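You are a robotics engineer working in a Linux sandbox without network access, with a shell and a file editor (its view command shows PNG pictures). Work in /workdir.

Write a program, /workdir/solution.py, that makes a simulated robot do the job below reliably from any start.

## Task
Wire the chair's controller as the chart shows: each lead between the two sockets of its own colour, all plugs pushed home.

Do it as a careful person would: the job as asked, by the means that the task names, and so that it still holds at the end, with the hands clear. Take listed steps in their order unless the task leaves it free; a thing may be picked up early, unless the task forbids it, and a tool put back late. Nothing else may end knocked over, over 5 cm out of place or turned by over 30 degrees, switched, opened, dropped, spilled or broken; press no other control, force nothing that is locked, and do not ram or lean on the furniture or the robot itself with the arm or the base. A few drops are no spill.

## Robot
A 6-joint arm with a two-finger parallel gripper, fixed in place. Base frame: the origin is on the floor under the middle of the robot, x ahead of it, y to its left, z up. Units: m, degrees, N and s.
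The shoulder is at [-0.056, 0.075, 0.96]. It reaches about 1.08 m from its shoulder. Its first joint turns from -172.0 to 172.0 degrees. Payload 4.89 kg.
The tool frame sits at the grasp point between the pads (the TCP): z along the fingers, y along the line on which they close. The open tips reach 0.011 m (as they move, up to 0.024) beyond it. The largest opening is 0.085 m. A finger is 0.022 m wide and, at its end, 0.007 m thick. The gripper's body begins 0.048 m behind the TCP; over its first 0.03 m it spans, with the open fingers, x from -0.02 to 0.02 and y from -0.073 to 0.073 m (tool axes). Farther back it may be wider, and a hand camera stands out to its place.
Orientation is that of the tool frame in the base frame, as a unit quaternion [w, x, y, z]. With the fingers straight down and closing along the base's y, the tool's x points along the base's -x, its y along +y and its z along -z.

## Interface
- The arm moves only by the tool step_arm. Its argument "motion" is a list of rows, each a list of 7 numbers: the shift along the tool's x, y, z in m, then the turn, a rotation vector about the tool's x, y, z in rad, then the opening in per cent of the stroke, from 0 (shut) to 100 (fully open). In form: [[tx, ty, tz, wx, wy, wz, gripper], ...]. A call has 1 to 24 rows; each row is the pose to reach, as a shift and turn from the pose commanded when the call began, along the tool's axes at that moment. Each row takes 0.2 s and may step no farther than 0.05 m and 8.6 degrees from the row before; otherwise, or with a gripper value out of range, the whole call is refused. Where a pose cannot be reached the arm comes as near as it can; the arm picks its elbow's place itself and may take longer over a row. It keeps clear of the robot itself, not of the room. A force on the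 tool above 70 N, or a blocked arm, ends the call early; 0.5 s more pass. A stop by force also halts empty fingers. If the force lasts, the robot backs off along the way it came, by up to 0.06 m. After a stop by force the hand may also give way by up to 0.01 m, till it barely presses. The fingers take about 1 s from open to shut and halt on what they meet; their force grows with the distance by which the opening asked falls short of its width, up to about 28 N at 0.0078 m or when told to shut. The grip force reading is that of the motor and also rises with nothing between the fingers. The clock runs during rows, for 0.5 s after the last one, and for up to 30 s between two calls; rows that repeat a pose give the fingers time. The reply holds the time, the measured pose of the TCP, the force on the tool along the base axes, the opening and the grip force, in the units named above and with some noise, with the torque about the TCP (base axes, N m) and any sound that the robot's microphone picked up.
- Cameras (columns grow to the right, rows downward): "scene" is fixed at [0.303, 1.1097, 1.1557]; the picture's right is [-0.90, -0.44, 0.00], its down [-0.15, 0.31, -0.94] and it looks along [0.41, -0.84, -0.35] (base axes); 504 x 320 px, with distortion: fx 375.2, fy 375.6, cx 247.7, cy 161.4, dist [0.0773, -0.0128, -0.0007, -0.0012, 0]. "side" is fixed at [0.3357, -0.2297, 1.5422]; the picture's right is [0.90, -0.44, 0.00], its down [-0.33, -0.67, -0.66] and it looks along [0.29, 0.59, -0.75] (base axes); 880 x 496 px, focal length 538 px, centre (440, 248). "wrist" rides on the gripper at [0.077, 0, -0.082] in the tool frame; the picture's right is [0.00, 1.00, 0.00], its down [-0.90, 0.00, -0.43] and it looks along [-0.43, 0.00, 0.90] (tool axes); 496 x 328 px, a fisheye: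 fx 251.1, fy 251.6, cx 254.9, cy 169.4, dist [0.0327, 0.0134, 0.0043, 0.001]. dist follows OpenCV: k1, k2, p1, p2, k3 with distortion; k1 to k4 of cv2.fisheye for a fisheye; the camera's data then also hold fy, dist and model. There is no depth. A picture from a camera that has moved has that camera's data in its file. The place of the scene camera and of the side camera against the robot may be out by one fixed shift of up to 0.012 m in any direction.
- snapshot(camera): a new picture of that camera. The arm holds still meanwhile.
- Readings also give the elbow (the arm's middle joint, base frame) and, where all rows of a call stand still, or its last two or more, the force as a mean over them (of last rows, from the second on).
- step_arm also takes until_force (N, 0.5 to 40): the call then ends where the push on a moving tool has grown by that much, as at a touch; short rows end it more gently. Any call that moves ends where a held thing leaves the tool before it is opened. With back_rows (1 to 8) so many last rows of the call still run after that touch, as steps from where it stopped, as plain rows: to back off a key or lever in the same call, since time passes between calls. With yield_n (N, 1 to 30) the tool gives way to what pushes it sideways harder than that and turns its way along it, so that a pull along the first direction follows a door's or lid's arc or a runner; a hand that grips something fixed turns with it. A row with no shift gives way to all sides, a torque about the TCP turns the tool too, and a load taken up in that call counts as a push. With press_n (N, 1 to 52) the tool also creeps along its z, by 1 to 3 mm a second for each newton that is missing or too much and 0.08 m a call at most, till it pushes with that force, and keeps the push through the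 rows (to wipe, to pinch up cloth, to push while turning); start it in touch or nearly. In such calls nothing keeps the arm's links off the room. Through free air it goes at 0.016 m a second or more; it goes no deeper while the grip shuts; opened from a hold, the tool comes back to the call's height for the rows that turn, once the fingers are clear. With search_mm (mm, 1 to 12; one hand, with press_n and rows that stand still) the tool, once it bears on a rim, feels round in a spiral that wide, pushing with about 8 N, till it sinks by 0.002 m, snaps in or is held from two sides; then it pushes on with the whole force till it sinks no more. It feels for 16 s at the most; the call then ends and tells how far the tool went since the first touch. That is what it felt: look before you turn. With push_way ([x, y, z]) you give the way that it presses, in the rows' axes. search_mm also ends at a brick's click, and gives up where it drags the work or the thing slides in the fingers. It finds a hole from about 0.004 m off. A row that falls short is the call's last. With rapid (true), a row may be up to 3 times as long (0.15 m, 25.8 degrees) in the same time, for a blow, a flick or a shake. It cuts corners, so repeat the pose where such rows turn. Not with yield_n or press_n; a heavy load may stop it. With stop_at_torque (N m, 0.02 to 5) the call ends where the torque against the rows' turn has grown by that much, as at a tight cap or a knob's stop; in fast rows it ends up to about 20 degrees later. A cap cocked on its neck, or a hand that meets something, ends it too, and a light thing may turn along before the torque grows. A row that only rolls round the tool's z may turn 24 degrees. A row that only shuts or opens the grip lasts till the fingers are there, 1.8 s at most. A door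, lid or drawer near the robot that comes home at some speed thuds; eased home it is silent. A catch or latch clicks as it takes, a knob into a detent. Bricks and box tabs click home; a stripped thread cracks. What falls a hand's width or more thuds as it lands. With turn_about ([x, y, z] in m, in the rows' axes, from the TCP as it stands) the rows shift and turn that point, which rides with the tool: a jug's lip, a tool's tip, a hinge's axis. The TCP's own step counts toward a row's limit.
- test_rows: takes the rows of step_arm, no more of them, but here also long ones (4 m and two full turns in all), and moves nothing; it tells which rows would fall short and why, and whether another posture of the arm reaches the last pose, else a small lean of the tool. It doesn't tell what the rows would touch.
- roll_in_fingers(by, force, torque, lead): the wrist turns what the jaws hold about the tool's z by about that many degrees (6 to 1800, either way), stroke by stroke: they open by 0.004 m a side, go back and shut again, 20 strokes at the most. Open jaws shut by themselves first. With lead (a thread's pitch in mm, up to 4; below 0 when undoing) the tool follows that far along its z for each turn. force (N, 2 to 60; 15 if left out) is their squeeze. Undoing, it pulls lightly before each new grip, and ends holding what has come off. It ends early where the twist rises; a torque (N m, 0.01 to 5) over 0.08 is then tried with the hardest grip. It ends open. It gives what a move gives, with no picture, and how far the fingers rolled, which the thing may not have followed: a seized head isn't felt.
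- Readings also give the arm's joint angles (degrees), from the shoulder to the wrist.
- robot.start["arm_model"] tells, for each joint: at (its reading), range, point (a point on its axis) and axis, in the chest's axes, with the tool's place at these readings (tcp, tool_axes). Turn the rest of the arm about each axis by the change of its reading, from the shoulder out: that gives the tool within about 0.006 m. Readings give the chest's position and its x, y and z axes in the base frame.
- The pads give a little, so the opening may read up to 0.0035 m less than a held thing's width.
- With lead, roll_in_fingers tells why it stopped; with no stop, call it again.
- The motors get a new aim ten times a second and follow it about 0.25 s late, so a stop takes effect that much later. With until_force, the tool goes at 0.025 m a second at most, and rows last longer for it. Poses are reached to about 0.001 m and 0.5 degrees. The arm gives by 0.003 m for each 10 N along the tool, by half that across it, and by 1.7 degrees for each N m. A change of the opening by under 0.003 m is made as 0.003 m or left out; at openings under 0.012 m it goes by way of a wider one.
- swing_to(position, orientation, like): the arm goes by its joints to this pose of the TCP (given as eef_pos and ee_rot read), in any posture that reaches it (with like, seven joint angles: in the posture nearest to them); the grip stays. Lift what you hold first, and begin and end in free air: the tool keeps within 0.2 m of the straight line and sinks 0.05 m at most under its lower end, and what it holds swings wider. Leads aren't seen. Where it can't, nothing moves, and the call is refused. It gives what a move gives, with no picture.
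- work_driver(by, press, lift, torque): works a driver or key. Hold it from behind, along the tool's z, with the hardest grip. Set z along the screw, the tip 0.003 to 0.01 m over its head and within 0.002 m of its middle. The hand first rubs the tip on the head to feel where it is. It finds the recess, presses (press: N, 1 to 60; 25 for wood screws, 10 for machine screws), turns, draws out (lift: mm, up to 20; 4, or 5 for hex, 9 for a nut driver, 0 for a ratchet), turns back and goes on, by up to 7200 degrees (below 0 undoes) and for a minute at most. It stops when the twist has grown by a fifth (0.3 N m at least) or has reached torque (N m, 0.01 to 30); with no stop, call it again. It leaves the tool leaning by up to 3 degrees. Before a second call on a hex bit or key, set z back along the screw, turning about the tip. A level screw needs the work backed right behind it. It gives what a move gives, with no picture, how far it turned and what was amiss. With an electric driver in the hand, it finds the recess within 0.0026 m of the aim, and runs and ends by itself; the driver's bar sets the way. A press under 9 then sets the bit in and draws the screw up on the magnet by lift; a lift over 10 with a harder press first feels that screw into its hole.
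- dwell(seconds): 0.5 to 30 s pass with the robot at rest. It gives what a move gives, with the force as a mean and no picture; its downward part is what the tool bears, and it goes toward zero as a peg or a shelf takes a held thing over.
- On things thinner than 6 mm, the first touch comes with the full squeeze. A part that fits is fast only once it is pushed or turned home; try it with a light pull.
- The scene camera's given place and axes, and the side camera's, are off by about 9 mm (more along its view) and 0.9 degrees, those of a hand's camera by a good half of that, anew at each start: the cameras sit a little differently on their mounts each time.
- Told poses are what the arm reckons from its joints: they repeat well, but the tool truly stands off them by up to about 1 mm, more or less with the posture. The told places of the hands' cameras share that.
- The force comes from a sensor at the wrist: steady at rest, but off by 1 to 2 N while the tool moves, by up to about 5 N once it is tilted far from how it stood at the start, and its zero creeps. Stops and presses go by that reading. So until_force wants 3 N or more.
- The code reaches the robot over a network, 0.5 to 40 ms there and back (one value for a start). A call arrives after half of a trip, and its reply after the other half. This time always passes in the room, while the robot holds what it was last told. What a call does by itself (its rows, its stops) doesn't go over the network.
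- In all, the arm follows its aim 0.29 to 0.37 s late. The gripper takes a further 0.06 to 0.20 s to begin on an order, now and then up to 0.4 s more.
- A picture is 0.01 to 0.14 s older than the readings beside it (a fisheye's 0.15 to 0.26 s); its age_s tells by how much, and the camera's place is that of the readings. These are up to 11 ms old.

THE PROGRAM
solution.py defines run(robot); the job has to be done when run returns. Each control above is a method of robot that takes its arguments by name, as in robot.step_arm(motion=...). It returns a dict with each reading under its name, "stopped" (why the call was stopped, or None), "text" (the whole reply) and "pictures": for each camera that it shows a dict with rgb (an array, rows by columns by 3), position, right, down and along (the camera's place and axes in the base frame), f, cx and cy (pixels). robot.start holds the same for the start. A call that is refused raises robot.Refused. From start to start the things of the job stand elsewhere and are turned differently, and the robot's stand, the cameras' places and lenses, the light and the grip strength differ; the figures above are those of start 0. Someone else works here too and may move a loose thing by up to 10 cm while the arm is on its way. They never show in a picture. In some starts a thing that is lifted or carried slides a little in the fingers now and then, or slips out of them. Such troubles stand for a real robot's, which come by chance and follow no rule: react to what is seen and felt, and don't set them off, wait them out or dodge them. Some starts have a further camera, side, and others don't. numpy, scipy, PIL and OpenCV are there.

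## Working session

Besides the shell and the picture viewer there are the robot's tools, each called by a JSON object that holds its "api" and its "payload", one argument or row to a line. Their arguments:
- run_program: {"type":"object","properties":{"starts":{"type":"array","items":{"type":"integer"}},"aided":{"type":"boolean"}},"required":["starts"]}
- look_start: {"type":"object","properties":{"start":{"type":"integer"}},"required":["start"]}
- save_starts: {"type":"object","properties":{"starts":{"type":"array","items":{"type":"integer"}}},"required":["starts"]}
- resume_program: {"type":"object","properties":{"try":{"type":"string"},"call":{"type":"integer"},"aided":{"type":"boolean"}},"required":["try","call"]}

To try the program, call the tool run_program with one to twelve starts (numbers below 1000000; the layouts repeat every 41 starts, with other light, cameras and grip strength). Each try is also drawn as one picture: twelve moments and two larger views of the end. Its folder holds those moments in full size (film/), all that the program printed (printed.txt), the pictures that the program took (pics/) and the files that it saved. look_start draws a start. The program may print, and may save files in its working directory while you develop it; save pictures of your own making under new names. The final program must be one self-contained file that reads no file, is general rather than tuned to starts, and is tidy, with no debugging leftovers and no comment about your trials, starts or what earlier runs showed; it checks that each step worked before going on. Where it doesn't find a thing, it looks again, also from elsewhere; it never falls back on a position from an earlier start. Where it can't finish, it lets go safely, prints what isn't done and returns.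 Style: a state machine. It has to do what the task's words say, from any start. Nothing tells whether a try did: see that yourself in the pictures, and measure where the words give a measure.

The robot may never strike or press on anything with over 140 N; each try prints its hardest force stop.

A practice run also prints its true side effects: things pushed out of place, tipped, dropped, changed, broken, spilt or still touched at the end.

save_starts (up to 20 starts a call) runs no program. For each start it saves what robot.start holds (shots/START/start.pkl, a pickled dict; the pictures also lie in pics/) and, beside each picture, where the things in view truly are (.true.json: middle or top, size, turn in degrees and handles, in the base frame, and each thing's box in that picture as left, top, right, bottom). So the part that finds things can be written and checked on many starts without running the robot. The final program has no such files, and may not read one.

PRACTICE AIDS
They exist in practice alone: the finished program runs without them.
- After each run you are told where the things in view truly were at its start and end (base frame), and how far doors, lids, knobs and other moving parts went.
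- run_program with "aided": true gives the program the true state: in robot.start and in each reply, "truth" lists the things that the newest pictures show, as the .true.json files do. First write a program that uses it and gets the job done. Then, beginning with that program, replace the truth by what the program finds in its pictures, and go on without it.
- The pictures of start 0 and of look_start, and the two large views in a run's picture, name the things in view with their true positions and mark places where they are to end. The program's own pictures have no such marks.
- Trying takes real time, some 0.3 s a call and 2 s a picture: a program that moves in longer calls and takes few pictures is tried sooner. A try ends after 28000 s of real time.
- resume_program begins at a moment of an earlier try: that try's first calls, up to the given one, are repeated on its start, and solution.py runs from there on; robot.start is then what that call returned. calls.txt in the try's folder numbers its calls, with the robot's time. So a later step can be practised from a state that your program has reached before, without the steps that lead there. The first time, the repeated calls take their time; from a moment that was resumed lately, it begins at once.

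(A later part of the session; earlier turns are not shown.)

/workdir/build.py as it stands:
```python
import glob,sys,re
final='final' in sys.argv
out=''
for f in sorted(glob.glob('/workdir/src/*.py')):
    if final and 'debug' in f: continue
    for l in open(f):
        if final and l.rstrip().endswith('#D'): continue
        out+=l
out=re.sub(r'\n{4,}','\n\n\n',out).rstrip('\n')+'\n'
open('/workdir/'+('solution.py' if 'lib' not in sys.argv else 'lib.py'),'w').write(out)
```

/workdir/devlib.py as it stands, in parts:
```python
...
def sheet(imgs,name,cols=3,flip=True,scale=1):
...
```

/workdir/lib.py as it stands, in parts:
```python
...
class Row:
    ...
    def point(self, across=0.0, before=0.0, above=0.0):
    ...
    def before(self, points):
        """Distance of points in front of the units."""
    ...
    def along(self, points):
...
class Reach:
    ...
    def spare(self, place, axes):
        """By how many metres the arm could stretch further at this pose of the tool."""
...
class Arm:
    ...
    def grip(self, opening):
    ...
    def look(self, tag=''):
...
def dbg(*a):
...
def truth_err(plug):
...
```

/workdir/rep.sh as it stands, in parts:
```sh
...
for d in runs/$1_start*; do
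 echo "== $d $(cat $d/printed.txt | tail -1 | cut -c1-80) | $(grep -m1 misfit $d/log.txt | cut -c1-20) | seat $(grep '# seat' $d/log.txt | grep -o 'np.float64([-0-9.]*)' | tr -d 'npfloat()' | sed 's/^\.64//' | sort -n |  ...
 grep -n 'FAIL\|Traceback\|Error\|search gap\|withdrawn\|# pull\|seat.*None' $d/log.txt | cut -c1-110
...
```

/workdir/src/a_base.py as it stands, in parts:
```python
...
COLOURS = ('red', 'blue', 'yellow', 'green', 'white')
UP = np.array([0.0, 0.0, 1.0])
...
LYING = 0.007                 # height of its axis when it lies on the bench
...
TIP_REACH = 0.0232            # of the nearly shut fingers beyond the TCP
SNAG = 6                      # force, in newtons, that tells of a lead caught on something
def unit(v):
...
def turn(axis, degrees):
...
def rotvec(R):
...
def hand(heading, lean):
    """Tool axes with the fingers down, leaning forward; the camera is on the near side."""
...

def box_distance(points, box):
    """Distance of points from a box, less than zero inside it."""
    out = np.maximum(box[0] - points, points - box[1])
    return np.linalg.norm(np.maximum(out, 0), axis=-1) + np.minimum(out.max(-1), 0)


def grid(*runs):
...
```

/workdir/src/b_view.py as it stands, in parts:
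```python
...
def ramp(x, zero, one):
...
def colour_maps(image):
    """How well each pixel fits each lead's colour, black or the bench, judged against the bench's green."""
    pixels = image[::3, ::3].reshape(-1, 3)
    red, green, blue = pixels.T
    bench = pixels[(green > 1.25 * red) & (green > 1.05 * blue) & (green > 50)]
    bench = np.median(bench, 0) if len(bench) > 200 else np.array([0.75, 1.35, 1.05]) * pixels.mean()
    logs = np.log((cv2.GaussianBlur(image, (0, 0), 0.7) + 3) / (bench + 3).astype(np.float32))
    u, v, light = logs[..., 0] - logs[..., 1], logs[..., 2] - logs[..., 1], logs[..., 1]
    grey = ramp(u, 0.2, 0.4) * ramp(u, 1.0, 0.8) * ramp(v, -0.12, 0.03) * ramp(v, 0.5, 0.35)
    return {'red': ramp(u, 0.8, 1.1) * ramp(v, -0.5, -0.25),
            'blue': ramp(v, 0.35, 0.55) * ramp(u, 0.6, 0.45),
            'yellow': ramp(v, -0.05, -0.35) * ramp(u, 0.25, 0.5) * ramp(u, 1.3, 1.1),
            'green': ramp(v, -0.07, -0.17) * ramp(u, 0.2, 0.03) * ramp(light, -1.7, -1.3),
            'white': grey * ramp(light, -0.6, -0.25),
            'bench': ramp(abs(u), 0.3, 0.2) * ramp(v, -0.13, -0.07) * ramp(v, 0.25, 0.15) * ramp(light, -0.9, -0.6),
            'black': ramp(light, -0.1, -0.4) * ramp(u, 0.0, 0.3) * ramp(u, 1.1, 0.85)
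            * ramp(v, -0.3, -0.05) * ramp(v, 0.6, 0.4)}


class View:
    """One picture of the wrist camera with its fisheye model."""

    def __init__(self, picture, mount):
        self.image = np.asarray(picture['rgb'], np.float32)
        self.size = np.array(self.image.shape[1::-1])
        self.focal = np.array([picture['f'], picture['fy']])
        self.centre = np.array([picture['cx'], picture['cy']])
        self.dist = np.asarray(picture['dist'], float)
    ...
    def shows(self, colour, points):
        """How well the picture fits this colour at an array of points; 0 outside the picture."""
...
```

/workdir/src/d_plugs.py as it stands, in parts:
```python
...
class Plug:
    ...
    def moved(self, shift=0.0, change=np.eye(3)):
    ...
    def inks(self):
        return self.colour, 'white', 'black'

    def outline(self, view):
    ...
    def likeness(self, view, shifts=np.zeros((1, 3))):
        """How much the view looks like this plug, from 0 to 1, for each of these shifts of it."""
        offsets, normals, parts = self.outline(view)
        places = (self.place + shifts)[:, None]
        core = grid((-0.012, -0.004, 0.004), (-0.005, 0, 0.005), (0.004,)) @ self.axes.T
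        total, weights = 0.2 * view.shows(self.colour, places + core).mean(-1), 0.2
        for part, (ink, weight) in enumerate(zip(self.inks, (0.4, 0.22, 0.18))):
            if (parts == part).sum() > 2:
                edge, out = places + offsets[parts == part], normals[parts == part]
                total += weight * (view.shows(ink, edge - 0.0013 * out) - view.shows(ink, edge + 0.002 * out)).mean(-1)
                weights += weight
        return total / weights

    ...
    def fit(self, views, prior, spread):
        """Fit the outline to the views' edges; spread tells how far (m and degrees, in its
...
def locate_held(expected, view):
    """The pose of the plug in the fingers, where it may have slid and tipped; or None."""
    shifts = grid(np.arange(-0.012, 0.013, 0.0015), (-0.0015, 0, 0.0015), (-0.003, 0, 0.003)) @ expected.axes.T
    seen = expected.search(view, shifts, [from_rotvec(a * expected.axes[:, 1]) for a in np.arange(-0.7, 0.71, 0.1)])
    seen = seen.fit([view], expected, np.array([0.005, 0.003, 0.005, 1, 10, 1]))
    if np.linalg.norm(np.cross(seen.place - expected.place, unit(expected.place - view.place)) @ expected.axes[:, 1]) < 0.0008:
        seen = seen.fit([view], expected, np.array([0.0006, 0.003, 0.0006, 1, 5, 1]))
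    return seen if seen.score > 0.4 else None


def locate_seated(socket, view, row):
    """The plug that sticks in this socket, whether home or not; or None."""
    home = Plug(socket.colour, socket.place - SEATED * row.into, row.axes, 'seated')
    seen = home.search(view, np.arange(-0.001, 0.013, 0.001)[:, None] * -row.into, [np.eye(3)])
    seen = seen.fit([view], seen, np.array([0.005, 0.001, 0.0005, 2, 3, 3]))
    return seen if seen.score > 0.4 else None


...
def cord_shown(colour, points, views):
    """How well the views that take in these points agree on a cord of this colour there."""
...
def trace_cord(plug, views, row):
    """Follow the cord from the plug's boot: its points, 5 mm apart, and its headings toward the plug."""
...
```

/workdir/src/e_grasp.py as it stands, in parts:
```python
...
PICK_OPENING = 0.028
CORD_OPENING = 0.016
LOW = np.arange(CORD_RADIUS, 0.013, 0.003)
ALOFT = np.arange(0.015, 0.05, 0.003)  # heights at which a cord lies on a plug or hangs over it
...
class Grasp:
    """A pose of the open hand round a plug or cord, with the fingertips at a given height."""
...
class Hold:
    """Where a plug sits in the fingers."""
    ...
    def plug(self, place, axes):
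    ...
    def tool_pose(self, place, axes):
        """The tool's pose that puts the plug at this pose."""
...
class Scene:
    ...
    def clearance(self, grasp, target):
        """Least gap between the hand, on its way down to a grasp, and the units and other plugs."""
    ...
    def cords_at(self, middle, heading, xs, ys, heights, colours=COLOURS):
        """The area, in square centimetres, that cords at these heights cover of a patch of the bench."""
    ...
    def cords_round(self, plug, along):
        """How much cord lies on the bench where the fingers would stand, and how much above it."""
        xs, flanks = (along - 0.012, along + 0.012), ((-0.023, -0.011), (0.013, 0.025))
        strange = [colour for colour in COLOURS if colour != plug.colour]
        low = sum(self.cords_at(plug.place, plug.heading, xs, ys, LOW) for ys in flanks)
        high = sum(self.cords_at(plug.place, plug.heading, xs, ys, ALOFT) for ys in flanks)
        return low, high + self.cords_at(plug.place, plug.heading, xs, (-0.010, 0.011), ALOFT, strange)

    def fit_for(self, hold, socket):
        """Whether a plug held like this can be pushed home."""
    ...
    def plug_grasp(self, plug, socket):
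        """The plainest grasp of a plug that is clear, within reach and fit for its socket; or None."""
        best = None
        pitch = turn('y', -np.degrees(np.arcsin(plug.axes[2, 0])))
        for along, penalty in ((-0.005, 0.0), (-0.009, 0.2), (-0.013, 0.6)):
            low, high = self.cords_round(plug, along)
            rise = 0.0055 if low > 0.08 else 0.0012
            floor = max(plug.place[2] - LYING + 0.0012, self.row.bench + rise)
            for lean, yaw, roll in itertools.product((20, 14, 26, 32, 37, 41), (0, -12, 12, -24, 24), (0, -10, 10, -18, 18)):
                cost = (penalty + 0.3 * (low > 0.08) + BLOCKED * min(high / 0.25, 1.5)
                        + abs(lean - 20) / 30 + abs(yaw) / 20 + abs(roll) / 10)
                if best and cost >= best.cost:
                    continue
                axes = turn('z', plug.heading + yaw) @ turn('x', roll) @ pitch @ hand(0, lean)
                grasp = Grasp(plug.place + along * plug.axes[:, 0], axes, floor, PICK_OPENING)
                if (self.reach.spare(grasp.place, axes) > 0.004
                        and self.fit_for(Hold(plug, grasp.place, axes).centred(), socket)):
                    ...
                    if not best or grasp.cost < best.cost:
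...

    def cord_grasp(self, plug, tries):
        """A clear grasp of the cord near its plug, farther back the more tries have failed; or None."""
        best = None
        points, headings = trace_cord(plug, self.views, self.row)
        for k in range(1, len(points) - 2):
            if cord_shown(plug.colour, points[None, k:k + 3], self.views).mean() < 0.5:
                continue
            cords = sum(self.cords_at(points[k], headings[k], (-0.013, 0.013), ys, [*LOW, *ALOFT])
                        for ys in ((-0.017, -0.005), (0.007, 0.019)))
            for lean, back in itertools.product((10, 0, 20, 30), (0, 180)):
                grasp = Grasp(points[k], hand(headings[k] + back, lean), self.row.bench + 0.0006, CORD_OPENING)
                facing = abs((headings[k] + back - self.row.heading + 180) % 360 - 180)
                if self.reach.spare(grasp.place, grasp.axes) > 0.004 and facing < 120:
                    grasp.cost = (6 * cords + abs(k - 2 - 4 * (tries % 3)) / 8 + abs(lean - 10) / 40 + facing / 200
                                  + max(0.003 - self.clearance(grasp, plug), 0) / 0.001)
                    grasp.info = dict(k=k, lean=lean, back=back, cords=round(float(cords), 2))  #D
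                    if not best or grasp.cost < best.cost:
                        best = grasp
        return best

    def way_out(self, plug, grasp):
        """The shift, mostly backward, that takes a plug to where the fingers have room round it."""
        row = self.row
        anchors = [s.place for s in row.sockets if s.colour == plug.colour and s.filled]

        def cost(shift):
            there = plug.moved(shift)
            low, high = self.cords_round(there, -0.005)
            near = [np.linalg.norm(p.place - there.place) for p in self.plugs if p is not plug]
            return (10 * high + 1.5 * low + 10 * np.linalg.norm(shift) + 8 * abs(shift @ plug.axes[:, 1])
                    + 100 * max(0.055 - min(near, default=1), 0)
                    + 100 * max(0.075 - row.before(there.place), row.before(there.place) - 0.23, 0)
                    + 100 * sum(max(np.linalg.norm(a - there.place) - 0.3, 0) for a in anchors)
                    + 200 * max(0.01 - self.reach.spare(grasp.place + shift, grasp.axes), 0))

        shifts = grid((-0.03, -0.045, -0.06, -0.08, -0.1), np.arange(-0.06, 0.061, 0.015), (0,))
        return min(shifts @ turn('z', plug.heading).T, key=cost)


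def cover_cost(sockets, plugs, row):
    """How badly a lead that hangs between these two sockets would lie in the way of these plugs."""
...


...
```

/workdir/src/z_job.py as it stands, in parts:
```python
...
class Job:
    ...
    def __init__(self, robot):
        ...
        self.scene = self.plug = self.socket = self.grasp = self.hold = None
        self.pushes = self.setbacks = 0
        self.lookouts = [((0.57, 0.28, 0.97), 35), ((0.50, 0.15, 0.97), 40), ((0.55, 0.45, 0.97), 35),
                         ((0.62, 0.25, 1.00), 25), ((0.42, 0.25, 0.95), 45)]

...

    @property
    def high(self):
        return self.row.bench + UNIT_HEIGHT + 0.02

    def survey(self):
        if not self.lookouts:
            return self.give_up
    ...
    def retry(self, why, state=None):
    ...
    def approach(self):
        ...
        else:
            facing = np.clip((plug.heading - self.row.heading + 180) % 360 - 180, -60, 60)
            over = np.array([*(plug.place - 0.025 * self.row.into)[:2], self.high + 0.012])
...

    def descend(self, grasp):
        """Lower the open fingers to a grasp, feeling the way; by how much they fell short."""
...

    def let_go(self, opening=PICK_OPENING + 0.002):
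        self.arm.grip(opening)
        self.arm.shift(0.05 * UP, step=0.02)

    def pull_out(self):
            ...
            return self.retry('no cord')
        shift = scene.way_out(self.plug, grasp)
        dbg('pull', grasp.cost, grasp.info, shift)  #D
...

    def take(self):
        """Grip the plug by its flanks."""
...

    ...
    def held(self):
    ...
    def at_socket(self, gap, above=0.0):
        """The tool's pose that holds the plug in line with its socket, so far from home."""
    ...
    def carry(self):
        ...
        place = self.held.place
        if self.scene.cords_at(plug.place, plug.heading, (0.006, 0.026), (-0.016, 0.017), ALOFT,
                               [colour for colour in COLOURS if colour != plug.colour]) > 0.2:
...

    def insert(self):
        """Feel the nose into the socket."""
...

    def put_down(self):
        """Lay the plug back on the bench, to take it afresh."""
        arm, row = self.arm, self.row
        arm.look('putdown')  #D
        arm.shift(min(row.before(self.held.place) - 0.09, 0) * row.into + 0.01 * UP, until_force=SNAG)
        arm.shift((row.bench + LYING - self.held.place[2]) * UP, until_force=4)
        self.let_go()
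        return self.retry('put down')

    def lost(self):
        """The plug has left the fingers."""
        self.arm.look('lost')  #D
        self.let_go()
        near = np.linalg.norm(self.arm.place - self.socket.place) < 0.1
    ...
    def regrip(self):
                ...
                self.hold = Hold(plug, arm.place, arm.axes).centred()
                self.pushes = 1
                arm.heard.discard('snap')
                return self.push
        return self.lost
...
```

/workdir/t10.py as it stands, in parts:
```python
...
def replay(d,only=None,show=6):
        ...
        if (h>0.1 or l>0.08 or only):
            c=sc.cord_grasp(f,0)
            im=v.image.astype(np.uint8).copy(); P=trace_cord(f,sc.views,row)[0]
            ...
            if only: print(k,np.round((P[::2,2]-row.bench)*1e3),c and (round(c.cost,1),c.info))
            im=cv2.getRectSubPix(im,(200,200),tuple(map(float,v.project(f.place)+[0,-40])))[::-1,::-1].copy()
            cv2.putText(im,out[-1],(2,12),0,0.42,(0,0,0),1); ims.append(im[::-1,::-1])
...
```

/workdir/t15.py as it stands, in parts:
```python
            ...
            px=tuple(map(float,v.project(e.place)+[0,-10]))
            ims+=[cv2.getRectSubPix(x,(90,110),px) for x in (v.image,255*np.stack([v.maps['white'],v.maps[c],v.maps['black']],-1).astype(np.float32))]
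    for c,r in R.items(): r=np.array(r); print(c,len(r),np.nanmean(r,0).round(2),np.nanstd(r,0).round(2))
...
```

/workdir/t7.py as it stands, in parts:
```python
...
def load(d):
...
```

```bash
cd /workdir && python3 - <<'E'
p='src/b_view.py'; s=open(p).read()
old=s[s.index("    return {'red'"):s.index("class View")]
new='''    drab = ramp(u, 0.0, 0.3) * ramp(u, 1.1, 0.85) * ramp(v, -0.3, -0.05) * ramp(v, 0.6, 0.4)
    return {'red': ramp(u, 0.8, 1.1) * ramp(v, -0.5, -0.25),
            'blue': ramp(v, 0.35, 0.55) * ramp(u, 0.6, 0.45),
            'yellow': ramp(v, -0.05, -0.35) * ramp(u, 0.25, 0.5) * ramp(u, 1.3, 1.1),
            'green': ramp(v, -0.07, -0.17) * ramp(u, 0.2, 0.03) * ramp(light, -1.7, -1.3),
            'white': grey * ramp(light, -0.6, -0.25),
            'black': drab * ramp(light, -0.1, -0.4),
            'shaded white': grey * ramp(light, -0.9, -0.6),
            'shaded black': drab * ramp(light, -0.55, -0.9),
            'bench': ramp(abs(u), 0.3, 0.2) * ramp(v, -0.13, -0.07) * ramp(v, 0.25, 0.15) * ramp(light, -0.9, -0.6)}


'''
s=s.replace(old,new)
open(p,'w').write(s)
p='src/d_plugs.py'; s=open(p).read()
s=s.replace('''        return self.colour, 'white', 'black'
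''','''        """The colour maps that show its body, nose and boot."""
        if self.where == 'held' and self.colour == 'white':
            return 'shaded white', 'white', 'shaded black'
        return self.colour, 'white', 'black'
''').replace("view.shows(self.colour, places + core)","view.shows(self.inks[0], places + core)")
open(p,'w').write(s)
E
python3 build.py lib; sed -i "s/v.maps\[c\],v.maps\['black'\]/v.maps[e.inks[0]],v.maps[e.inks[2]]/" t15.py; python3 t15.py
```

```text
runs/011_start2 84 white 0.5 [ 0.4  0.7 -0.1  0.  -0.9  1. ] tip [0.5 0.4 0. ]
runs/011_start4 63 yellow 0.44 [ 0.4  1.4  1.   0.  -0.7 -0. ] tip [0.5 1.2 0. ]
runs/011_start7 22 yellow 0.98 [-1.5  0.8  2.2 -0.1  2.6  0.1] tip [ 0.8  1.  20. ]
runs/012_start11 72 white 0.82 [0.5 0.2 1.5 0.  0.2 0.2] tip [0.8 1.8 4. ]
runs/012_start12 24 yellow 0.96 [-2.4  0.8  1.   0.3  3.   1.1] tip [-1.8  1.2 24. ]
yellow 34 [0.91 0.13 0.34 0.2 ] [0.08 1.01 0.64 0.85]
red 32 [0.92 0.44 0.22 0.12] [0.02 0.68 0.63 0.62]
green 34 [ 0.91  0.72  0.05 -0.09] [0.06 0.66 0.57 0.63]
white 36 [ 0.75  0.38  0.21 -0.27] [0.07 0.96 0.6  0.56]
blue 32 [0.91 0.45 0.05 0.04] [0.05 0.77 0.66 0.7 ]
```

```bash
cd /workdir && F() { sed -n "$2p" runs/$1/log.txt | grep -v '^STATE' | sed 's/np.float64//g; s/stopped in row.*asked/FORCE/; s/; the commanded.*//' | cut -c1-175; }; F 012_start12 124,142 | grep '#'; F 012_start12 152,184 | grep -v 'top call\|option [^y]' | tail -22; F 012_start12 204,221; python3 - <<'E'
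from t7 import *
S=pickle.load(open('runs/012_start12/shots.pkl','rb'))['shots']
k=[k for k,s in enumerate(S) if s['tag']=='putdown'][0]; c=[k for k,s in enumerate(S) if s['tag']=='cord'][0]; b=[k for k,s in enumerate(S) if s['tag']=='badgrip'][0]
sheet([S[j]['pic']['rgb'] for j in (k,c-1,c,b-1,b,b+5)],'tmp/a.png',3)
E
```

```text
  # in hand 0.9648 [-0.3012 -0.0767 -0.1412] [ -0.1267 -21.134    0.136 ] err [-2.5  0.8  1. ][0.4 2.9 1.2]
  # probe gap 8.9285 set()
  # withdrawn 16.6818
  # in hand 0.9769 [-0.2477  0.5091 -0.1432] [-0.1046 -1.3421  0.1932] err [-2.   1.3  1. ][0.  1.1 0.1]
  # FAIL put down yellow
  # found 9 of 9 [('green', 0.53)]
  # option yellow [0.6258 0.2615 0.7461] -2 0.7 {'along': -0.005, 'lean': 20, 'yaw': 0, 'roll': 0, 'low': 0.24, 'high': 1.02} err [ 3.6  3.5 -8.6][ 0.2 -5.7 -1.1]
  # chosen yellow [0.6258 0.2615 0.7461] -2 to [0.7089 0.259  0.7813]
    mv 90 t 146. [0.6007, 0.2627, 0.8645] err [-0.3  0.3 -1.4] [ 0.4 -0.2 -0.1] F [-0.2  0.2 -0.1] w 0.05  
    mv 91 t 147.3 [0.6009, 0.2627, 0.8319] err [-0.1  0.3 -0.2] [-0.1  0.1 -0. ] F [-0.3  0.   0.1] w 0.05  
    look 32 hover call 92
  # hover 0.9333 [0.6215 0.2594 0.7547] err [-1.5  1.4 -0.4][ 7.2 -0.   0.7]
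  # grasp ((3.74), {'along': -0.005, 'lean': 20, 'yaw': -12, 'roll': 0, 'low': 0.16, 'high': 0.24})
  # pull 5.0352 {'k': 10, 'lean': 10, 'back': 0, 'cords': 0.75} [-0.0297  0.0602  0.    ]
    mv 93 t 149.8 [0.5384, 0.2601, 0.8272] err [ 0.2 -0.1  0.3] [ 0.2  0.1 -0.1] F [-0.1 -0.1 -0.5] w 0.016  
    mv 94 t 151.3 [0.5385, 0.2602, 0.8194] err [0.3 0.  0. ] [-0.3 -0.1 -0.2] F [-0.2 -0.  -0. ] w 0.016  
    mv 95 t 154.3 [0.538, 0.2603, 0.7694] err [-0.2  0.1  5. ] [0.1 0.2 0.3] F [-1.3 -0.3  3.8] w 0.016 {'until_force': 5} ["FORCE
  # short [-0.2354  0.1011  5.0237]
    mv 96 t 156.2 [0.5379, 0.2588, 0.7694] err [-0.1 -1.5  0. ] [-0.4 -0.   0.1] F [-0.3 -2.7  2.6] w 0.0036  
    look 33 cord call 97
    mv 98 t 157.5 [0.5382, 0.2599, 0.7731] err [ 0.3  1.1 -0.3] [ 0.4  0.  -0.1] F [ 0.  -0.6 -0.6] w 0.0032  
    mv 99 t 161. [0.5083, 0.3203, 0.7728] err [-0.2  0.2 -0.3] [-0.  -0.   0.1] F [ 0.  -0.5 -0.3] w 0.0032 {'until_force': 6} 
    mv 100 t 162.3 [0.5084, 0.3203, 0.77] err [0.1 0.  0.2] [0. 0. 0.] F [-0.1 -0.3  0.6] w 0.0032 {'until_force': 4} 
    mv 101 t 164. [0.5084, 0.3202, 0.7701] err [ 0.  -0.1  0.1] [0. 0. 0.] F [ 0.  -0.3  0.3] w 0.0164  
    mv 102 t 165.7 [0.5082, 0.3201, 0.82] err [-0.2 -0.1 -0.1] [0. 0. 0.] F [-0.5 -0.1 -0.8] w 0.0164  
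  # FAIL pulled yellow
  # option white [ 0.6332 -0.1208  0.7461] 7 7.44 {'along': -0.005, 'lean': 20, 'yaw': 0, 'roll': 0, 'low': 0.0, 'high': 0.0} err [ 0.2  0.1 -0.9][ 0.2 -0.  -1.1]
  # option white [ 0.6179 -0.0177  0.7461] 8 6. {'along': -0.005, 'lean': 20, 'yaw': 0, 'roll': 0, 'low': 0.0, 'high': 0.0} err [-0.   0.3 -0.9][-0.3 -0.1  0. ]
  # chosen yellow [0.5897 0.3439 0.746 ] 17 to [0.7089 0.259  0.7813]
    mv 112 t 184.1 [0.569, 0.3361, 0.8661] err [-0.2  0.9 -0.4] [-0.1  0.  -0.1] F [ 0.  -0.1  0.2] w 0.0504  
    mv 113 t 185.4 [0.5694, 0.3352, 0.8276] err [ 0.2 -0.   0.2] [-0.1  0.  -0.2] F [-0.1  0.5  0.6] w 0.0504  
    look 38 hover call 114
  # hover 0.9571 [0.5889 0.3446 0.7461] err [-0.6  1.9 -0.9][-0.6  0.3 -1.3]
  # grasp ((1.4), {'along': -0.005, 'lean': 14, 'yaw': 24, 'roll': 0, 'low': 0.0, 'high': 0.0})
    mv 115 t 187.1 [0.5804, 0.3393, 0.8229] err [ 0.4 -0.1  0.3] [ 0.1 -0.1  0.1] F [-0.8  0.3  0.1] w 0.0284  
    mv 116 t 188.5 [0.5805, 0.3395, 0.8201] err [ 0.5  0.1 -0.4] [ 0.1 -0.1  0.2] F [-0.8  0.2  0.4] w 0.0284  
    mv 117 t 191.4 [0.58, 0.3394, 0.7734] err [0.  0.  7.9] [ 0.1 -0.2  0.1] F [-0.5  0.4  0.8] w 0.0284 {'until_force': 5} ["FORCE
  # short [0.0187 0.0218 7.9423]
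    look 39 badgrip call 118
    mv 119 t 192.7 [0.58, 0.3394, 0.7735] err [0.  0.  0.1] [0.1 0.  0.1] F [-0.3  0.5  0.3] w 0.0284  
    mv 120 t 194.4 [0.5797, 0.3391, 0.8238] err [-0.3 -0.3  0.3] [0. 0. 0.] F [-0.5  0.7  0. ] w 0.0284  
  # FAIL take yellow
```

View /workdir/tmp/a.png

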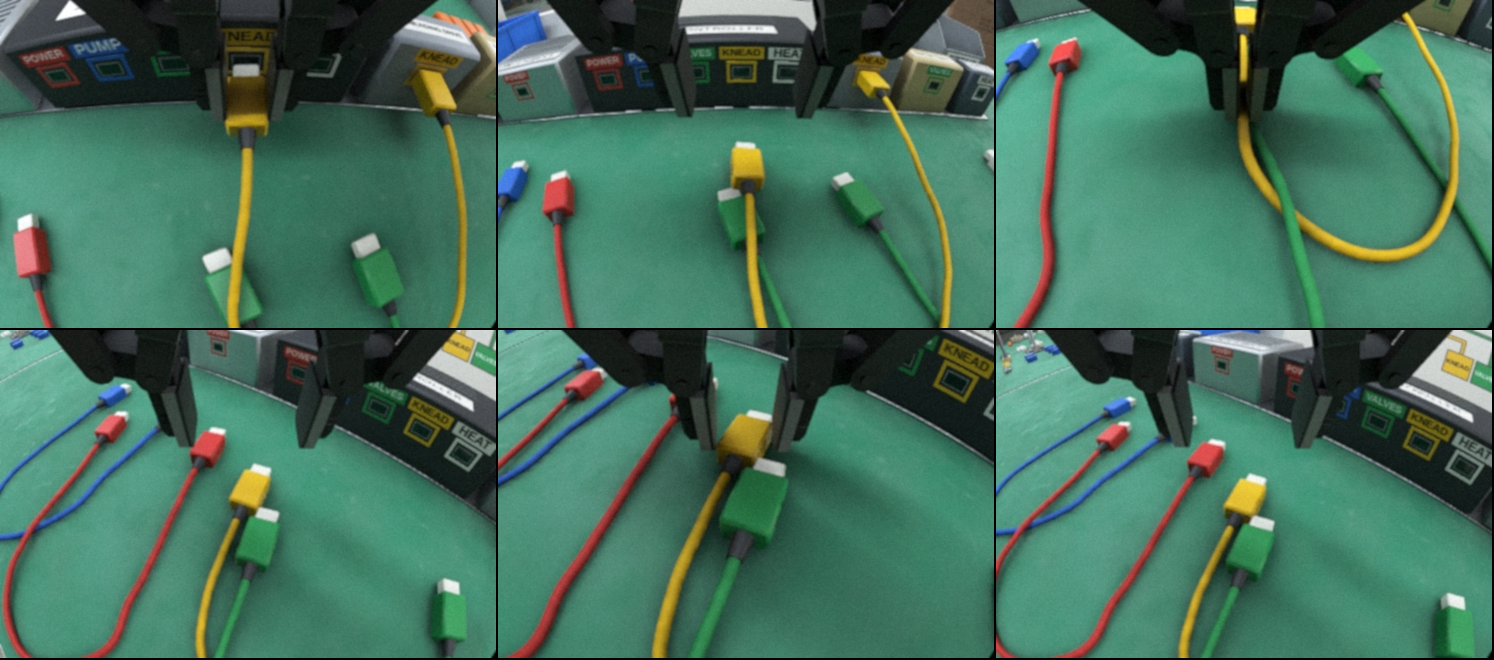

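```bash
cd /workdir && python3 - <<'E'
p='src/d_plugs.py'; s=open(p).read()
old=s[s.index("    seen = seen.fit([view], expected, np.array([0.005, 0.003, 0.005, 1, 10, 1]))"):s.index("def locate_seated")]
new='''    for prior in (expected, None):
        seen = seen.fit([view], prior or seen, np.array([0.005, 0.003, 0.005, 1, 10, 1]))
    across_sight = np.cross(unit(expected.place - view.place), expected.axes[:, 1])
    if abs((seen.place - expected.place) @ across_sight) < 0.0008 and seen.axes[:, 0] @ expected.axes[:, 0] > 0.997:
        seen = seen.fit([view], expected, np.array([0.0006, 0.003, 0.0006, 1, 5, 1]))
    return seen if seen.score > 0.4 else None


'''
s=s.replace(old,new)
open(p,'w').write(s)
E
python3 build.py lib; python3 t15.py
```

```text
runs/011_start2 84 white 0.5 [ 0.4  0.7 -0.2  0.  -0.9  1. ] tip [0.5 0.4 0. ]
runs/011_start4 63 yellow 0.45 [ 0.4  1.4  1.   0.  -0.3 -0. ] tip [0.5 1.2 0. ]
runs/011_start7 22 yellow 0.98 [-1.4  0.8  2.1 -0.1  2.3  0.2] tip [ 0.8  1.  20. ]
runs/012_start11 72 white 0.82 [0.5 0.2 1.6 0.  0.2 0.2] tip [0.8 1.8 4. ]
yellow 34 [0.91 0.09 0.37 0.18] [0.08 1.06 0.67 0.69]
red 32 [0.92 0.46 0.21 0.11] [0.02 0.69 0.65 0.65]
green 34 [ 0.91  0.65  0.09 -0.03] [0.06 0.75 0.57 0.7 ]
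white 36 [ 0.75  0.42  0.19 -0.29] [0.07 1.04 0.61 0.56]
blue 32 [0.91 0.45 0.06 0.08] [0.05 0.76 0.66 0.67]
```

```bash
cd /workdir && python3 - <<'E'
p='src/d_plugs.py'; s=open(p).read()
s=s.replace('''    for prior in (expected, None):
        seen = seen.fit([view], prior or seen, np.array([0.005, 0.003, 0.005, 1, 10, 1]))
''','''    seen = seen.fit([view], expected, np.array([0.005, 0.003, 0.005, 1, 15, 1]))
''')
open(p,'w').write(s)

p='src/a_base.py'; s=open(p).read()
s=s.replace('''def box_distance(''','''def wrapped(degrees):
    return (degrees + 180) % 360 - 180


def box_distance(''')
open(p,'w').write(s)

p='src/e_grasp.py'; s=open(p).read()
s=s.replace('''                grasp = Grasp(plug.place + along * plug.axes[:, 0], axes, floor, PICK_OPENING)
''','''                opening = PICK_OPENING + 0.00045 * abs(yaw) + 0.00025 * abs(roll)
                grasp = Grasp(plug.place + along * plug.axes[:, 0], axes, floor, opening)
''')
old=s[s.index("    def cord_grasp("):s.index("def cover_cost")]
new='''    def cord_grasp(self, plug, tries):
        """A clear grasp of the cord near its plug, farther back the more tries have failed; or None."""
        best = None
        points, headings = trace_cord(plug, self.views, self.row)
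        patch = grid(np.arange(-0.012, 0.013, 0.003), np.arange(-0.008, 0.009, 0.002), (0,))
        for k in range(1, len(points) - 2):
            if cord_shown(plug.colour, points[None, k:k + 3], self.views).mean() < 0.5:
                continue
            beside = sum(self.cords_at(points[k], headings[k], (-0.013, 0.013), ys, [*LOW, *ALOFT])
                         for ys in ((-0.017, -0.005), (0.007, 0.019)))
            between = sum(cord_shown(colour, points[k] + patch[None] @ turn('z', headings[k]).T, self.views).mean()
                          for colour in plug.other_colours if colour != 'white')
            between += 0.3 * self.cords_at(points[k], headings[k], (-0.013, 0.013), (-0.005, 0.006),
                                           [*LOW, *ALOFT], plug.other_colours)
            for lean, back in itertools.product((10, 0, 20, 30), (0, 180)):
                grasp = Grasp(points[k], hand(headings[k] + back, lean), self.row.bench + 0.0006, CORD_OPENING)
                facing = abs(wrapped(headings[k] + back - self.row.heading))
                if self.reach.spare(grasp.place, grasp.axes) > 0.004 and facing < 120:
                    grasp.cost = (4 * beside + 40 * between + abs(k - 2 - 4 * (tries % 3)) / 8 + abs(lean - 10) / 40
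                                  + facing / 200 + max(0.003 - self.clearance(grasp, plug), 0) / 0.001)
                    grasp.info = dict(k=k, lean=lean, back=back, cords=round(float(beside), 2), between=round(float(between), 3))  #D
                    if not best or grasp.cost < best.cost:
                        best = grasp
        return best

    def way_out(self, plug, grasp):
        """The hand's pose that takes a plug, held by its cord, to where the fingers have room round it.

        The way leads mostly backward; a plug that points away from the units is turned toward them."""
        row = self.row
        anchors = [s.place for s in row.sockets if s.colour == plug.colour and s.filled]
        facing = wrapped(plug.heading - row.heading)

        def cost(move):
            shift, change = move[:3], turn('z', move[3])
            there = plug.moved(shift + (change - np.eye(3)) @ (plug.place - grasp.place), change)
            low, high = self.cords_round(there, -0.005)
            near = [np.linalg.norm(p.place - there.place) for p in self.plugs if p is not plug]
            hand_there = Grasp(grasp.place + shift + TIP_REACH * change @ grasp.axes[:, 2], change @ grasp.axes,
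                               row.bench + 0.004, CORD_OPENING)
            return (10 * high + 1.5 * low + 10 * np.linalg.norm(shift) + 8 * abs(shift @ plug.axes[:, 1])
                    + max(abs(facing + move[3]) - 60, 0) / 10 + abs(move[3]) / 60
                    + 100 * max(0.055 - min(near, default=1), 0)
                    + 100 * max(0.075 - row.before(there.place), row.before(there.place) - 0.23, 0)
                    + 100 * sum(max(np.linalg.norm(a - there.place) - 0.3, 0) for a in anchors)
                    + 500 * max(0.003 - self.clearance(hand_there, plug), 0)
                    + 200 * max(0.01 - self.reach.spare(hand_there.place, hand_there.axes), 0))

        turns = [0] if abs(facing) < 60 else -np.sign(facing) * np.array([0, 35, 70])
        moves = grid((-0.03, -0.045, -0.06, -0.08, -0.1), np.arange(-0.06, 0.061, 0.015), (0,), turns)
        moves[:, :3] = moves[:, :3] @ turn('z', row.heading + np.clip(facing, -60, 60)).T
        move = min(moves, key=cost)
        dbg('way out', move)  #D
        return grasp.place + move[:3] + 0.004 * UP, turn('z', move[3]) @ grasp.axes


'''
s=s.replace(old,new)
s=s.replace('''        strange = [colour for colour in COLOURS if colour != plug.colour]
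''','').replace("ALOFT, strange)","ALOFT, plug.other_colours)")
open(p,'w').write(s)

p='src/d_plugs.py'; s=open(p).read()
s=s.replace('''    @property
    def inks(self):''','''    @property
    def other_colours(self):
        return [colour for colour in COLOURS if colour != self.colour]

    @property
    def inks(self):''')
open(p,'w').write(s)

p='src/z_job.py'; s=open(p).read()
s=s.replace("facing = np.clip((plug.heading - self.row.heading + 180) % 360 - 180, -60, 60)","facing = np.clip(wrapped(plug.heading - self.row.heading), -60, 60)")
old=s[s.index("        shift = scene.way_out("):s.index("    def take(")]
new='''        dbg('pull', grasp.cost, grasp.info)  #D
        goal = scene.way_out(self.plug, grasp)
        if self.descend(grasp) < 0.007:
            arm.grip(0.0)
            arm.look('cord')  #D
            if 0.001 < arm.width < 0.012:
                arm.shift(0.004 * UP)
                arm.move(*goal, until_force=SNAG)
                arm.shift(-0.003 * UP, until_force=4)
        self.let_go(CORD_OPENING)
        return self.retry('pulled')

'''
s=s.replace(old,new)
old=s[s.index("        if self.scene.cords_at(plug.place, plug.heading, (0.006"):s.index("    def insert(")]
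new='''        if self.scene.cords_at(plug.place, plug.heading, (0.006, 0.026), (-0.016, 0.017), ALOFT, plug.other_colours) > 0.2:
            dbg('back out')  #D
            place = place - 0.035 * unit(plug.axes[:, 0] * [1, 1, 0]) + 0.002 * UP
        lifted = np.array([*(place - 0.008 * self.row.into)[:2], self.socket.place[2] + 0.025])
        poses = [self.hold.tool_pose(point, self.held.axes) for point in (place, lifted)]
        self.way_back = []
        for pose in poses + [self.at_socket(0.028, 0.025), self.at_socket(0.017)]:
            free = np.linalg.norm(arm.place - pose[0]) < 0.002 or arm.move(*pose, until_force=SNAG, rest=0)
            if not self.holding:
                return self.lost
            if not free:
                return self.put_down
            self.way_back.insert(0, pose)
        return self.align

    def align(self):
        """See how the plug sits in the fingers, and line it up with the socket."""
        arm = self.arm
        expected = self.held  #D
        seen = locate_held(self.held, arm.look('held'))
        if seen:
            dbg('in hand', seen.score, (seen.place - expected.place) @ expected.axes * 1e3, np.degrees(rotvec(expected.axes.T @ seen.axes)), truth_err(seen))  #D
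            self.hold = Hold(seen, arm.place, arm.axes)
        if not self.scene.fit_for(self.hold, self.socket):
            return self.put_down
        arm.move(*self.at_socket(0.015), rest=2)
        return self.insert if self.holding else self.lost

'''
s=s.replace(old,new)
old=s[s.index("    def put_down("):s.index("    def lost(")]
new='''    def put_down(self):
        """Lay the plug back where it came from, to take it afresh."""
        arm = self.arm
        arm.look('putdown')  #D
        for pose in self.way_back[:-1]:
            if not arm.move(*pose, until_force=SNAG, rest=0):
                break
        arm.shift((self.row.bench + LYING - self.held.place[2]) * UP, until_force=4)
        self.let_go()
        self.socket.misses += 1
        return self.retry('put down')

'''
s=s.replace(old,new)
s=s.replace('''                self.pushes = 1
''','''                self.pushes = 1
                self.way_back = [self.at_socket(gap) for gap in (0.03, 0.09, 0.09)]
''')
s=s.replace("        self.pushes = self.setbacks = 0\n","        self.way_back = []\n        self.pushes = self.setbacks = 0\n")
s=s.replace("def let_go(self, opening=PICK_OPENING + 0.002):\n        self.arm.grip(opening)","def let_go(self, opening=PICK_OPENING + 0.002):\n        self.arm.grip(max(opening, self.arm.width))")
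open(p,'w').write(s)
E
python3 build.py lib; python3 build.py; sed -i 's/c=sc.cord_grasp(f,0)/c=sc.cord_grasp(f,0); t1=time.time(); sc.way_out(f,c); print(k,LOG[-1],round(time.time()-t1,1))/; s/^            im=cv2.getRect/            cv2.circle(im,tuple(v.project(P[c.info["k"]]).round().astype(int).tolist()),7,(0,255,255),1)\n            im=cv2.getRect/' t10.py; python3 t10.py 012_start9:85,91 012_start12:32 011_start4:100,117,128 011_start5:70
```

```text
85   # way out [-0.077  -0.0369  0.      0.    ] 0.2
85 [15. 17. 18. 19. 20. 19. 18. 17. 16. 15. 13. 12. 10.  9.] (np.float64(2.9), {'k': 23, 'lean': 10, 'back': 0, 'cords': 0.0, 'between': 0.0})
91   # way out [-0.0772 -0.0366  0.      0.    ] 0.1
91 [20. 20. 20. 20. 19. 19. 19. 17. 16. 14. 13. 11. 10.  8.] (np.float64(2.8), {'k': 22, 'lean': 10, 'back': 0, 'cords': 0.0, 'between': 0.0})
runs/012_start9 85 w 0.31/1.29 0.00/0.98 | 91 w 0.76/1.18 0.36/0.80
32   # way out [-0.0297  0.0602  0.      0.    ] 0.2
32 [19. 19. 18. 16. 14. 12. 11.  9.  7.  6.  5.  4.  3.  3.] (np.float64(10.4), {'k': 14, 'lean': 10, 'back': 0, 'cords': 1.46, 'between': 0.075})
runs/012_start12 32 y 0.24/1.02 0.16/0.24
100   # way out [-0.0918 -0.0003  0.      0.    ] 0.1
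100 [21. 24. 27. 30. 32. 33. 34. 35. 36. 37. 36. 34. 31. 28.] (np.float64(2.0), {'k': 17, 'lean': 10, 'back': 0, 'cords': 0.0, 'between': 0.003})
117   # way out [-0.0918 -0.0007  0.      0.    ] 0.1
117 [ 9. 10. 12. 13. 15. 15. 16. 17. 18. 19. 19. 18. 18. 16.] (np.float64(3.2), {'k': 22, 'lean': 10, 'back': 0, 'cords': 0.15, 'between': 0.0})
128   # way out [-0.0479  0.0251  0.      0.    ] 0.2
128 [11.  9.  7.  7.  8. 10. 12. 13. 14. 15. 15. 14. 13. 12.] (np.float64(5.0), {'k': 18, 'lean': 10, 'back': 0, 'cords': 0.74, 'between': 0.0})
runs/011_start4 100 g 1.13/2.62 0.00/1.58 | 117 g 0.04/1.67 0.00/1.27 | 128 g 0.20/2.55 0.00/1.97
70   # way out [-0.0299  0.002   0.      0.    ] 0.2
70 [7. 5. 3. 2. 2. 2. 2. 2. 2. 2. 2. 2. 2. 2.] (np.float64(0.0), {'k': 2, 'lean': 10, 'back': 0, 'cords': 0.0, 'between': 0.0})
runs/011_start5 70 g 0.94/3.41 0.92/3.32
```

View /workdir/tmp/a.png

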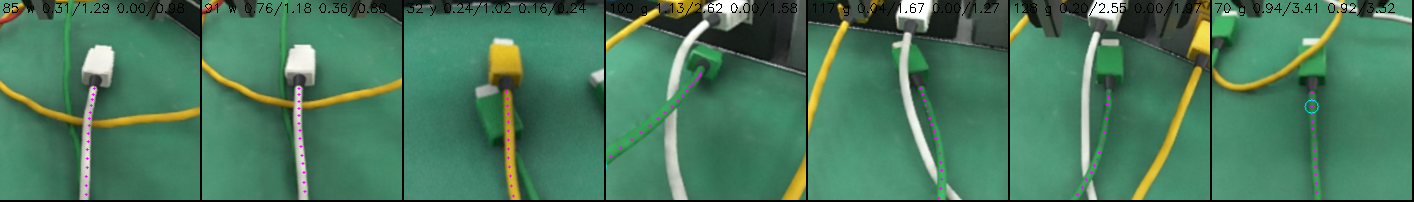

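```bash
cd /workdir && cat exp.sh; cat > stress.py <<'E'

class Messy(Job):
    drops = [(80, 20), (0, 150), (-85, -100)]
    def carry(self):
        if not self.drops or self.socket.tries:
            return super().carry()
        arm = self.arm
        roll, yaw = self.drops[0]; self.drops = self.drops[1:]
        here = self.held.place
        there = self.row.point(self.row.along(here), 0.15, 0.085 if roll else 0.03)
        arm.shift(0.10 * UP)
        R = turn('z', yaw) @ turn('x', roll) @ hand(0, 0 if abs(yaw) > 60 else 20)
        arm.move(there + 0.03 * UP, R); arm.move(there, R, until_force=8)
        arm.grip(0.05)
        if roll:
            arm.shift(-0.05 * R[:, 2] + 0.01 * UP)
        arm.shift(0.06 * UP); arm.move(arm.place, hand(0, 10))
        dbg('DROPPED', self.plug.colour, roll, yaw)
        return self.retry('dropped')
Job = Messy
E
cat lib.py stress.py > solution.py
```

```text
#!/bin/bash
# usage: exp.sh file  -> solution.py = lib + experiment
python3 build.py lib
cat lib.py $1 > solution.py
cat >> solution.py <<'E2'


def run(robot):
    try:
        experiment(robot)
    except Exception:
        import traceback; log(traceback.format_exc()); print('CRASH')
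    dump()
E2
```

{"api": "run_program", "payload": {
  "starts": [15,16,17],
  "aided": true
}}

```text
start 15: the program ran to its end; ended at 747 s after 485 calls; force stops 0; side effects: none; picture: runs/013_start15/film.png
truly, at the start (base frame, m): red lead middle [0.536, 0.362, 0.743]; red plug middle [0.653, 0.299, 0.747], turned -95.0 degrees; red plug middle [0.662, 0.403, 0.747], turned -95.0 degrees; blue lead middle [0.572, 0.512, 0.743]; blue plug middle [0.687, 0.446, 0.747], turned -97.0 degrees; blue plug middle [0.7, 0.549, 0.747], turned -97.0 degrees; yellow lead middle [0.609, 0.192, 0.745]; yellow plug middle [0.713, 0.277, 0.747], turned -66.0 degrees; yellow plug middle [0.736, 0.187, 0.747], turned -73.0 degrees; green lead middle [0.632, 0.092, 0.743]; green plug middle [0.762, 0.089, 0.747], turned -115.0 degrees; green plug middle [0.723, -0.005, 0.747], turned -112.0 degrees; white lead middle [0.515, 0.003, 0.743]; white plug middle [0.638, 0.054, 0.747], turned -88.0 degrees; white plug middle [0.635, -0.051, 0.747], turned -92.0 degrees
truly, at the end (base frame, m): red lead middle [0.68, 0.338, 0.761]; red plug middle [0.8, 0.285, 0.782], turned -90.0 degrees; red plug middle [0.8, 0.396, 0.782], turned -90.0 degrees; blue lead middle [0.704, 0.389, 0.771]; blue plug middle [0.8, 0.243, 0.782], turned -90.0 degrees; blue plug middle [0.8, 0.536, 0.782], turned -90.0 degrees; yellow lead middle [0.725, 0.087, 0.764]; yellow plug middle [0.8, 0.158, 0.782], turned -90.0 degrees; yellow plug middle [0.8, 0.035, 0.782], turned -90.0 degrees; green lead middle [0.698, 0.073, 0.76]; green plug middle [0.8, 0.201, 0.782], turned -90.0 degrees; green plug middle [0.8, -0.058, 0.782], turned -90.0 degrees; white lead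 middle [0.702, -0.027, 0.76]; white plug middle [0.8, 0.116, 0.782], turned -89.0 degrees; white plug middle [0.8, -0.15, 0.782], turned -91.0 degrees; limit switch middle [1.093, 0.659, 0.753], turned -92.0 degrees
All leads are wired.
5 748

start 16: the program ran to its end; ended at 808 s after 496 calls; force stops 0; side effects: none; picture: runs/013_start16/film.png
truly, at the start (base frame, m): red lead middle [0.526, 0.429, 0.743]; red plug middle [0.629, 0.345, 0.747], turned -107.0 degrees; red plug middle [0.658, 0.444, 0.747], turned -107.0 degrees; blue lead middle [0.535, 0.61, 0.743]; blue plug middle [0.665, 0.588, 0.747], turned -77.0 degrees; blue plug middle [0.641, 0.689, 0.747], turned -77.0 degrees; yellow lead middle [0.537, 0.187, 0.743]; yellow plug middle [0.623, 0.192, 0.747], turned -79.0 degrees; yellow plug middle [0.643, 0.09, 0.747], turned -79.0 degrees; green lead middle [0.432, 0.059, 0.743]; green plug middle [0.515, 0.163, 0.747], turned -62.0 degrees; green plug middle [0.564, 0.072, 0.747], turned -62.0 degrees; white lead middle [0.504, -0.047, 0.743]; white plug middle [0.624, 0.009, 0.747], turned -88.0 degrees; white plug middle [0.628, -0.095, 0.747], turned -88.0 degrees
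truly, at the end (base frame, m): red lead middle [0.581, 0.391, 0.761]; red plug middle [0.7, 0.334, 0.782], turned -90.0 degrees; red plug middle [0.7, 0.445, 0.782], turned -90.0 degrees; blue lead middle [0.604, 0.439, 0.77]; blue plug middle [0.7, 0.292, 0.782], turned -90.0 degrees; blue plug middle [0.7, 0.585, 0.782], turned -90.0 degrees; yellow lead middle [0.606, 0.2, 0.764]; yellow plug middle [0.7, 0.208, 0.782], turned -90.0 degrees; yellow plug middle [0.7, 0.085, 0.782], turned -90.0 degrees; green lead middle [0.596, 0.123, 0.763]; green plug middle [0.7, 0.25, 0.782], turned -90.0 degrees; green plug middle [0.7, -0.008, 0.782], turned -90.0 degrees; white lead middle [0.599, 0.034, 0.76]; white plug middle [0.7, 0.166, 0.782], turned -90.0 degrees; white plug middle [0.7, -0.1, 0.782], turned -90.0 degrees; limit switch middle [0.906, 0.752, 0.753], turned -90.0 degrees
All leads are wired.
6 808

start 17: the program ran to its end; ended at 1025 s after 645 calls; force stops 0; side effects: none; picture: runs/013_start17/film.png
truly, at the start (base frame, m): red lead middle [0.611, 0.427, 0.744]; red plug middle [0.738, 0.383, 0.747], turned -88.0 degrees; red plug middle [0.728, 0.487, 0.747], turned -88.0 degrees; blue lead middle [0.585, 0.663, 0.743]; blue plug middle [0.668, 0.559, 0.747], turned -118.0 degrees; blue plug middle [0.717, 0.651, 0.747], turned -118.0 degrees; yellow lead middle [0.613, 0.406, 0.743]; yellow plug middle [0.748, 0.434, 0.747], turned -102.0 degrees; yellow plug middle [0.717, 0.334, 0.747], turned -99.0 degrees; green lead middle [0.537, 0.137, 0.743]; green plug middle [0.634, 0.228, 0.747], turned -70.0 degrees; green plug middle [0.669, 0.13, 0.747], turned -72.0 degrees; white lead middle [0.622, 0.04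, 0.743]; white plug middle [0.753, 0.062, 0.747], turned -104.0 degrees; white plug middle [0.728, -0.039, 0.747], turned -104.0 degrees
truly, at the end (base frame, m): red lead middle [0.68, 0.392, 0.761]; red plug middle [0.8, 0.334, 0.782], turned -90.0 degrees; red plug middle [0.8, 0.445, 0.782], turned -90.0 degrees; blue lead middle [0.704, 0.439, 0.771]; blue plug middle [0.8, 0.293, 0.782], turned -90.0 degrees; blue plug middle [0.8, 0.586, 0.782], turned -90.0 degrees; yellow lead middle [0.681, 0.148, 0.762]; yellow plug middle [0.8, 0.209, 0.782], turned -90.0 degrees; yellow plug middle [0.8, 0.085, 0.782], turned -90.0 degrees; green lead middle [0.697, 0.122, 0.761]; green plug middle [0.8, 0.25, 0.782], turned -90.0 degrees; green plug middle [0.8, -0.008, 0.782], turned -90.0 degrees; white lead middle [0.712, 0.032, 0.786]; white plug middle [0.8, 0.166, 0.782], turned 90.0 degrees; white plug middle [0.8, -0.1, 0.782], turned 90.0 degrees; wiring chart middle [1.064, 0.344, 0.873], turned -96.0 degrees
All leads are wired.
16 1025
```

```bash
cd /workdir; for s in 15 16 17; do echo == $s; grep -n 'DROPPED\|FAIL\|# pull\|way out\|seat.*None\|pop\|# hover\|search gap' runs/013_start$s/log.txt | grep -v 'hover 0\.[89]\|FAIL dropped' | sed 's/np.float64//g' | cut -c1-130; done
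```

```text
== 15
69:  # DROPPED white 80 20
113:  # DROPPED yellow 0 150
158:  # DROPPED green -85 -100
221:  # seat white None
224:  # seat white None
227:  # seat white None
255:  # hover 0.7969 [ 0.7885 -0.1484  0.7469] err [-0.3 -0.6 -0.1][0.3 0.5 0.1]
696:  # hover 0.6195 [0.7605 0.0878 0.7464] err [-0.3 -0.5 -0.6][-0.2 -0.4  0.3]
699:  # pull 1.8251 {'k': 15, 'lean': 10, 'back': 0, 'cords': 0.0, 'between': 0.0}
700:  # way out [-0.0263  0.0144  0.      0.    ]
712:  # FAIL pulled green
784:  # pull 0.7075 {'k': 10, 'lean': 10, 'back': 0, 'cords': 0.03, 'between': 0.0}
785:  # way out [-0.048   0.0469  0.      0.    ]
797:  # FAIL pulled green
== 16
69:  # DROPPED red 80 20
113:  # DROPPED green 0 150
158:  # DROPPED yellow -85 -100
265:  # pull 11.6518 {'k': 6, 'lean': 10, 'back': 0, 'cords': 0.45, 'between': 0.239}
266:  # way out [-0.0811 -0.0074  0.      0.    ]
278:  # FAIL pulled yellow
308:  # pull 6.1086 {'k': 24, 'lean': 30, 'back': 0, 'cords': 0.12, 'between': 0.004}
309:  # way out [-0.028   0.0185  0.     35.    ]
321:  # FAIL pulled yellow
610:  # search gap 5.2363 set()
644:  # hover 0.6726 [0.5128 0.1212 0.7465] err [-0.6 -1.  -0.5][-0.6 -0.3 -0.6]
698:  # pull 0.6067 {'k': 10, 'lean': 10, 'back': 0, 'cords': 0.0, 'between': 0.0}
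699:  # way out [-0.0269 -0.0328  0.      0.    ]
711:  # FAIL pulled green
== 17
69:  # DROPPED white 80 20
113:  # DROPPED white 0 150
198:  # hover 0.6233 [0.6546 0.0721 0.7476] err [-4.4 -1.9 -2.4][  -7.4    0.3 -173.6]
199:  # FAIL moved white
226:  # hover 0.6347 [0.6547 0.0716 0.7475] err [-3.9 -1.9 -2.5][  -7.     0.9 -173.3]
227:  # FAIL moved white
254:  # hover 0.5681 [0.6553 0.0669 0.7524] err [ 0.8 -1.8  2.4][  -5.6   11.  -171. ]
265:  # FAIL take white
292:  # hover 0.612 [0.6538 0.0659 0.7529] err [ 1.  -1.4  2.9][  -5.4    5.2 -168.1]
303:  # FAIL take white
330:  # hover 0.6085 [0.6517 0.0652 0.7521] err [ 0.7 -1.4  2.1][  -5.3    2.6 -162.1]
333:  # pull 0.3995 {'k': 10, 'lean': 10, 'back': 0, 'cords': 0.0, 'between': 0.0}
334:  # way out [ -0.002   -0.0335   0.     -70.    ]
346:  # FAIL pulled white
390:  # DROPPED green -85 -100
473:  # hover 0.7578 [0.5886 0.2007 0.7476] err [-0.1 -0.7  0.6][-0.4 -0.6 -0.3]
687:  # FAIL moved red
712:  # pull 1.1963 {'k': 13, 'lean': 10, 'back': 0, 'cords': 0.0, 'between': 0.002}
713:  # way out [-0.0668  0.0744  0.      0.    ]
725:  # FAIL pulled red
908:  # FAIL take white
938:  # FAIL take white
960:  # pull 0.9673 {'k': 8, 'lean': 10, 'back': 0, 'cords': 0.08, 'between': 0.0}
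961:  # way out [-0.015 -0.026  0.    -0.   ]
973:  # FAIL pulled white
992:  # hover 0.7361 [ 0.705  -0.0205  0.7534] err [0.5 0.2 2.4][  -4.3   -0.1 -179.9]
1003:  # FAIL take white
1033:  # FAIL take white
1055:  # pull 1.3086 {'k': 5, 'lean': 10, 'back': 0, 'cords': 0.08, 'between': 0.0}
1056:  # way out [-0.015 -0.026  0.    -0.   ]
1068:  # FAIL pulled white
1120:  # search gap 6.0515 set()
```

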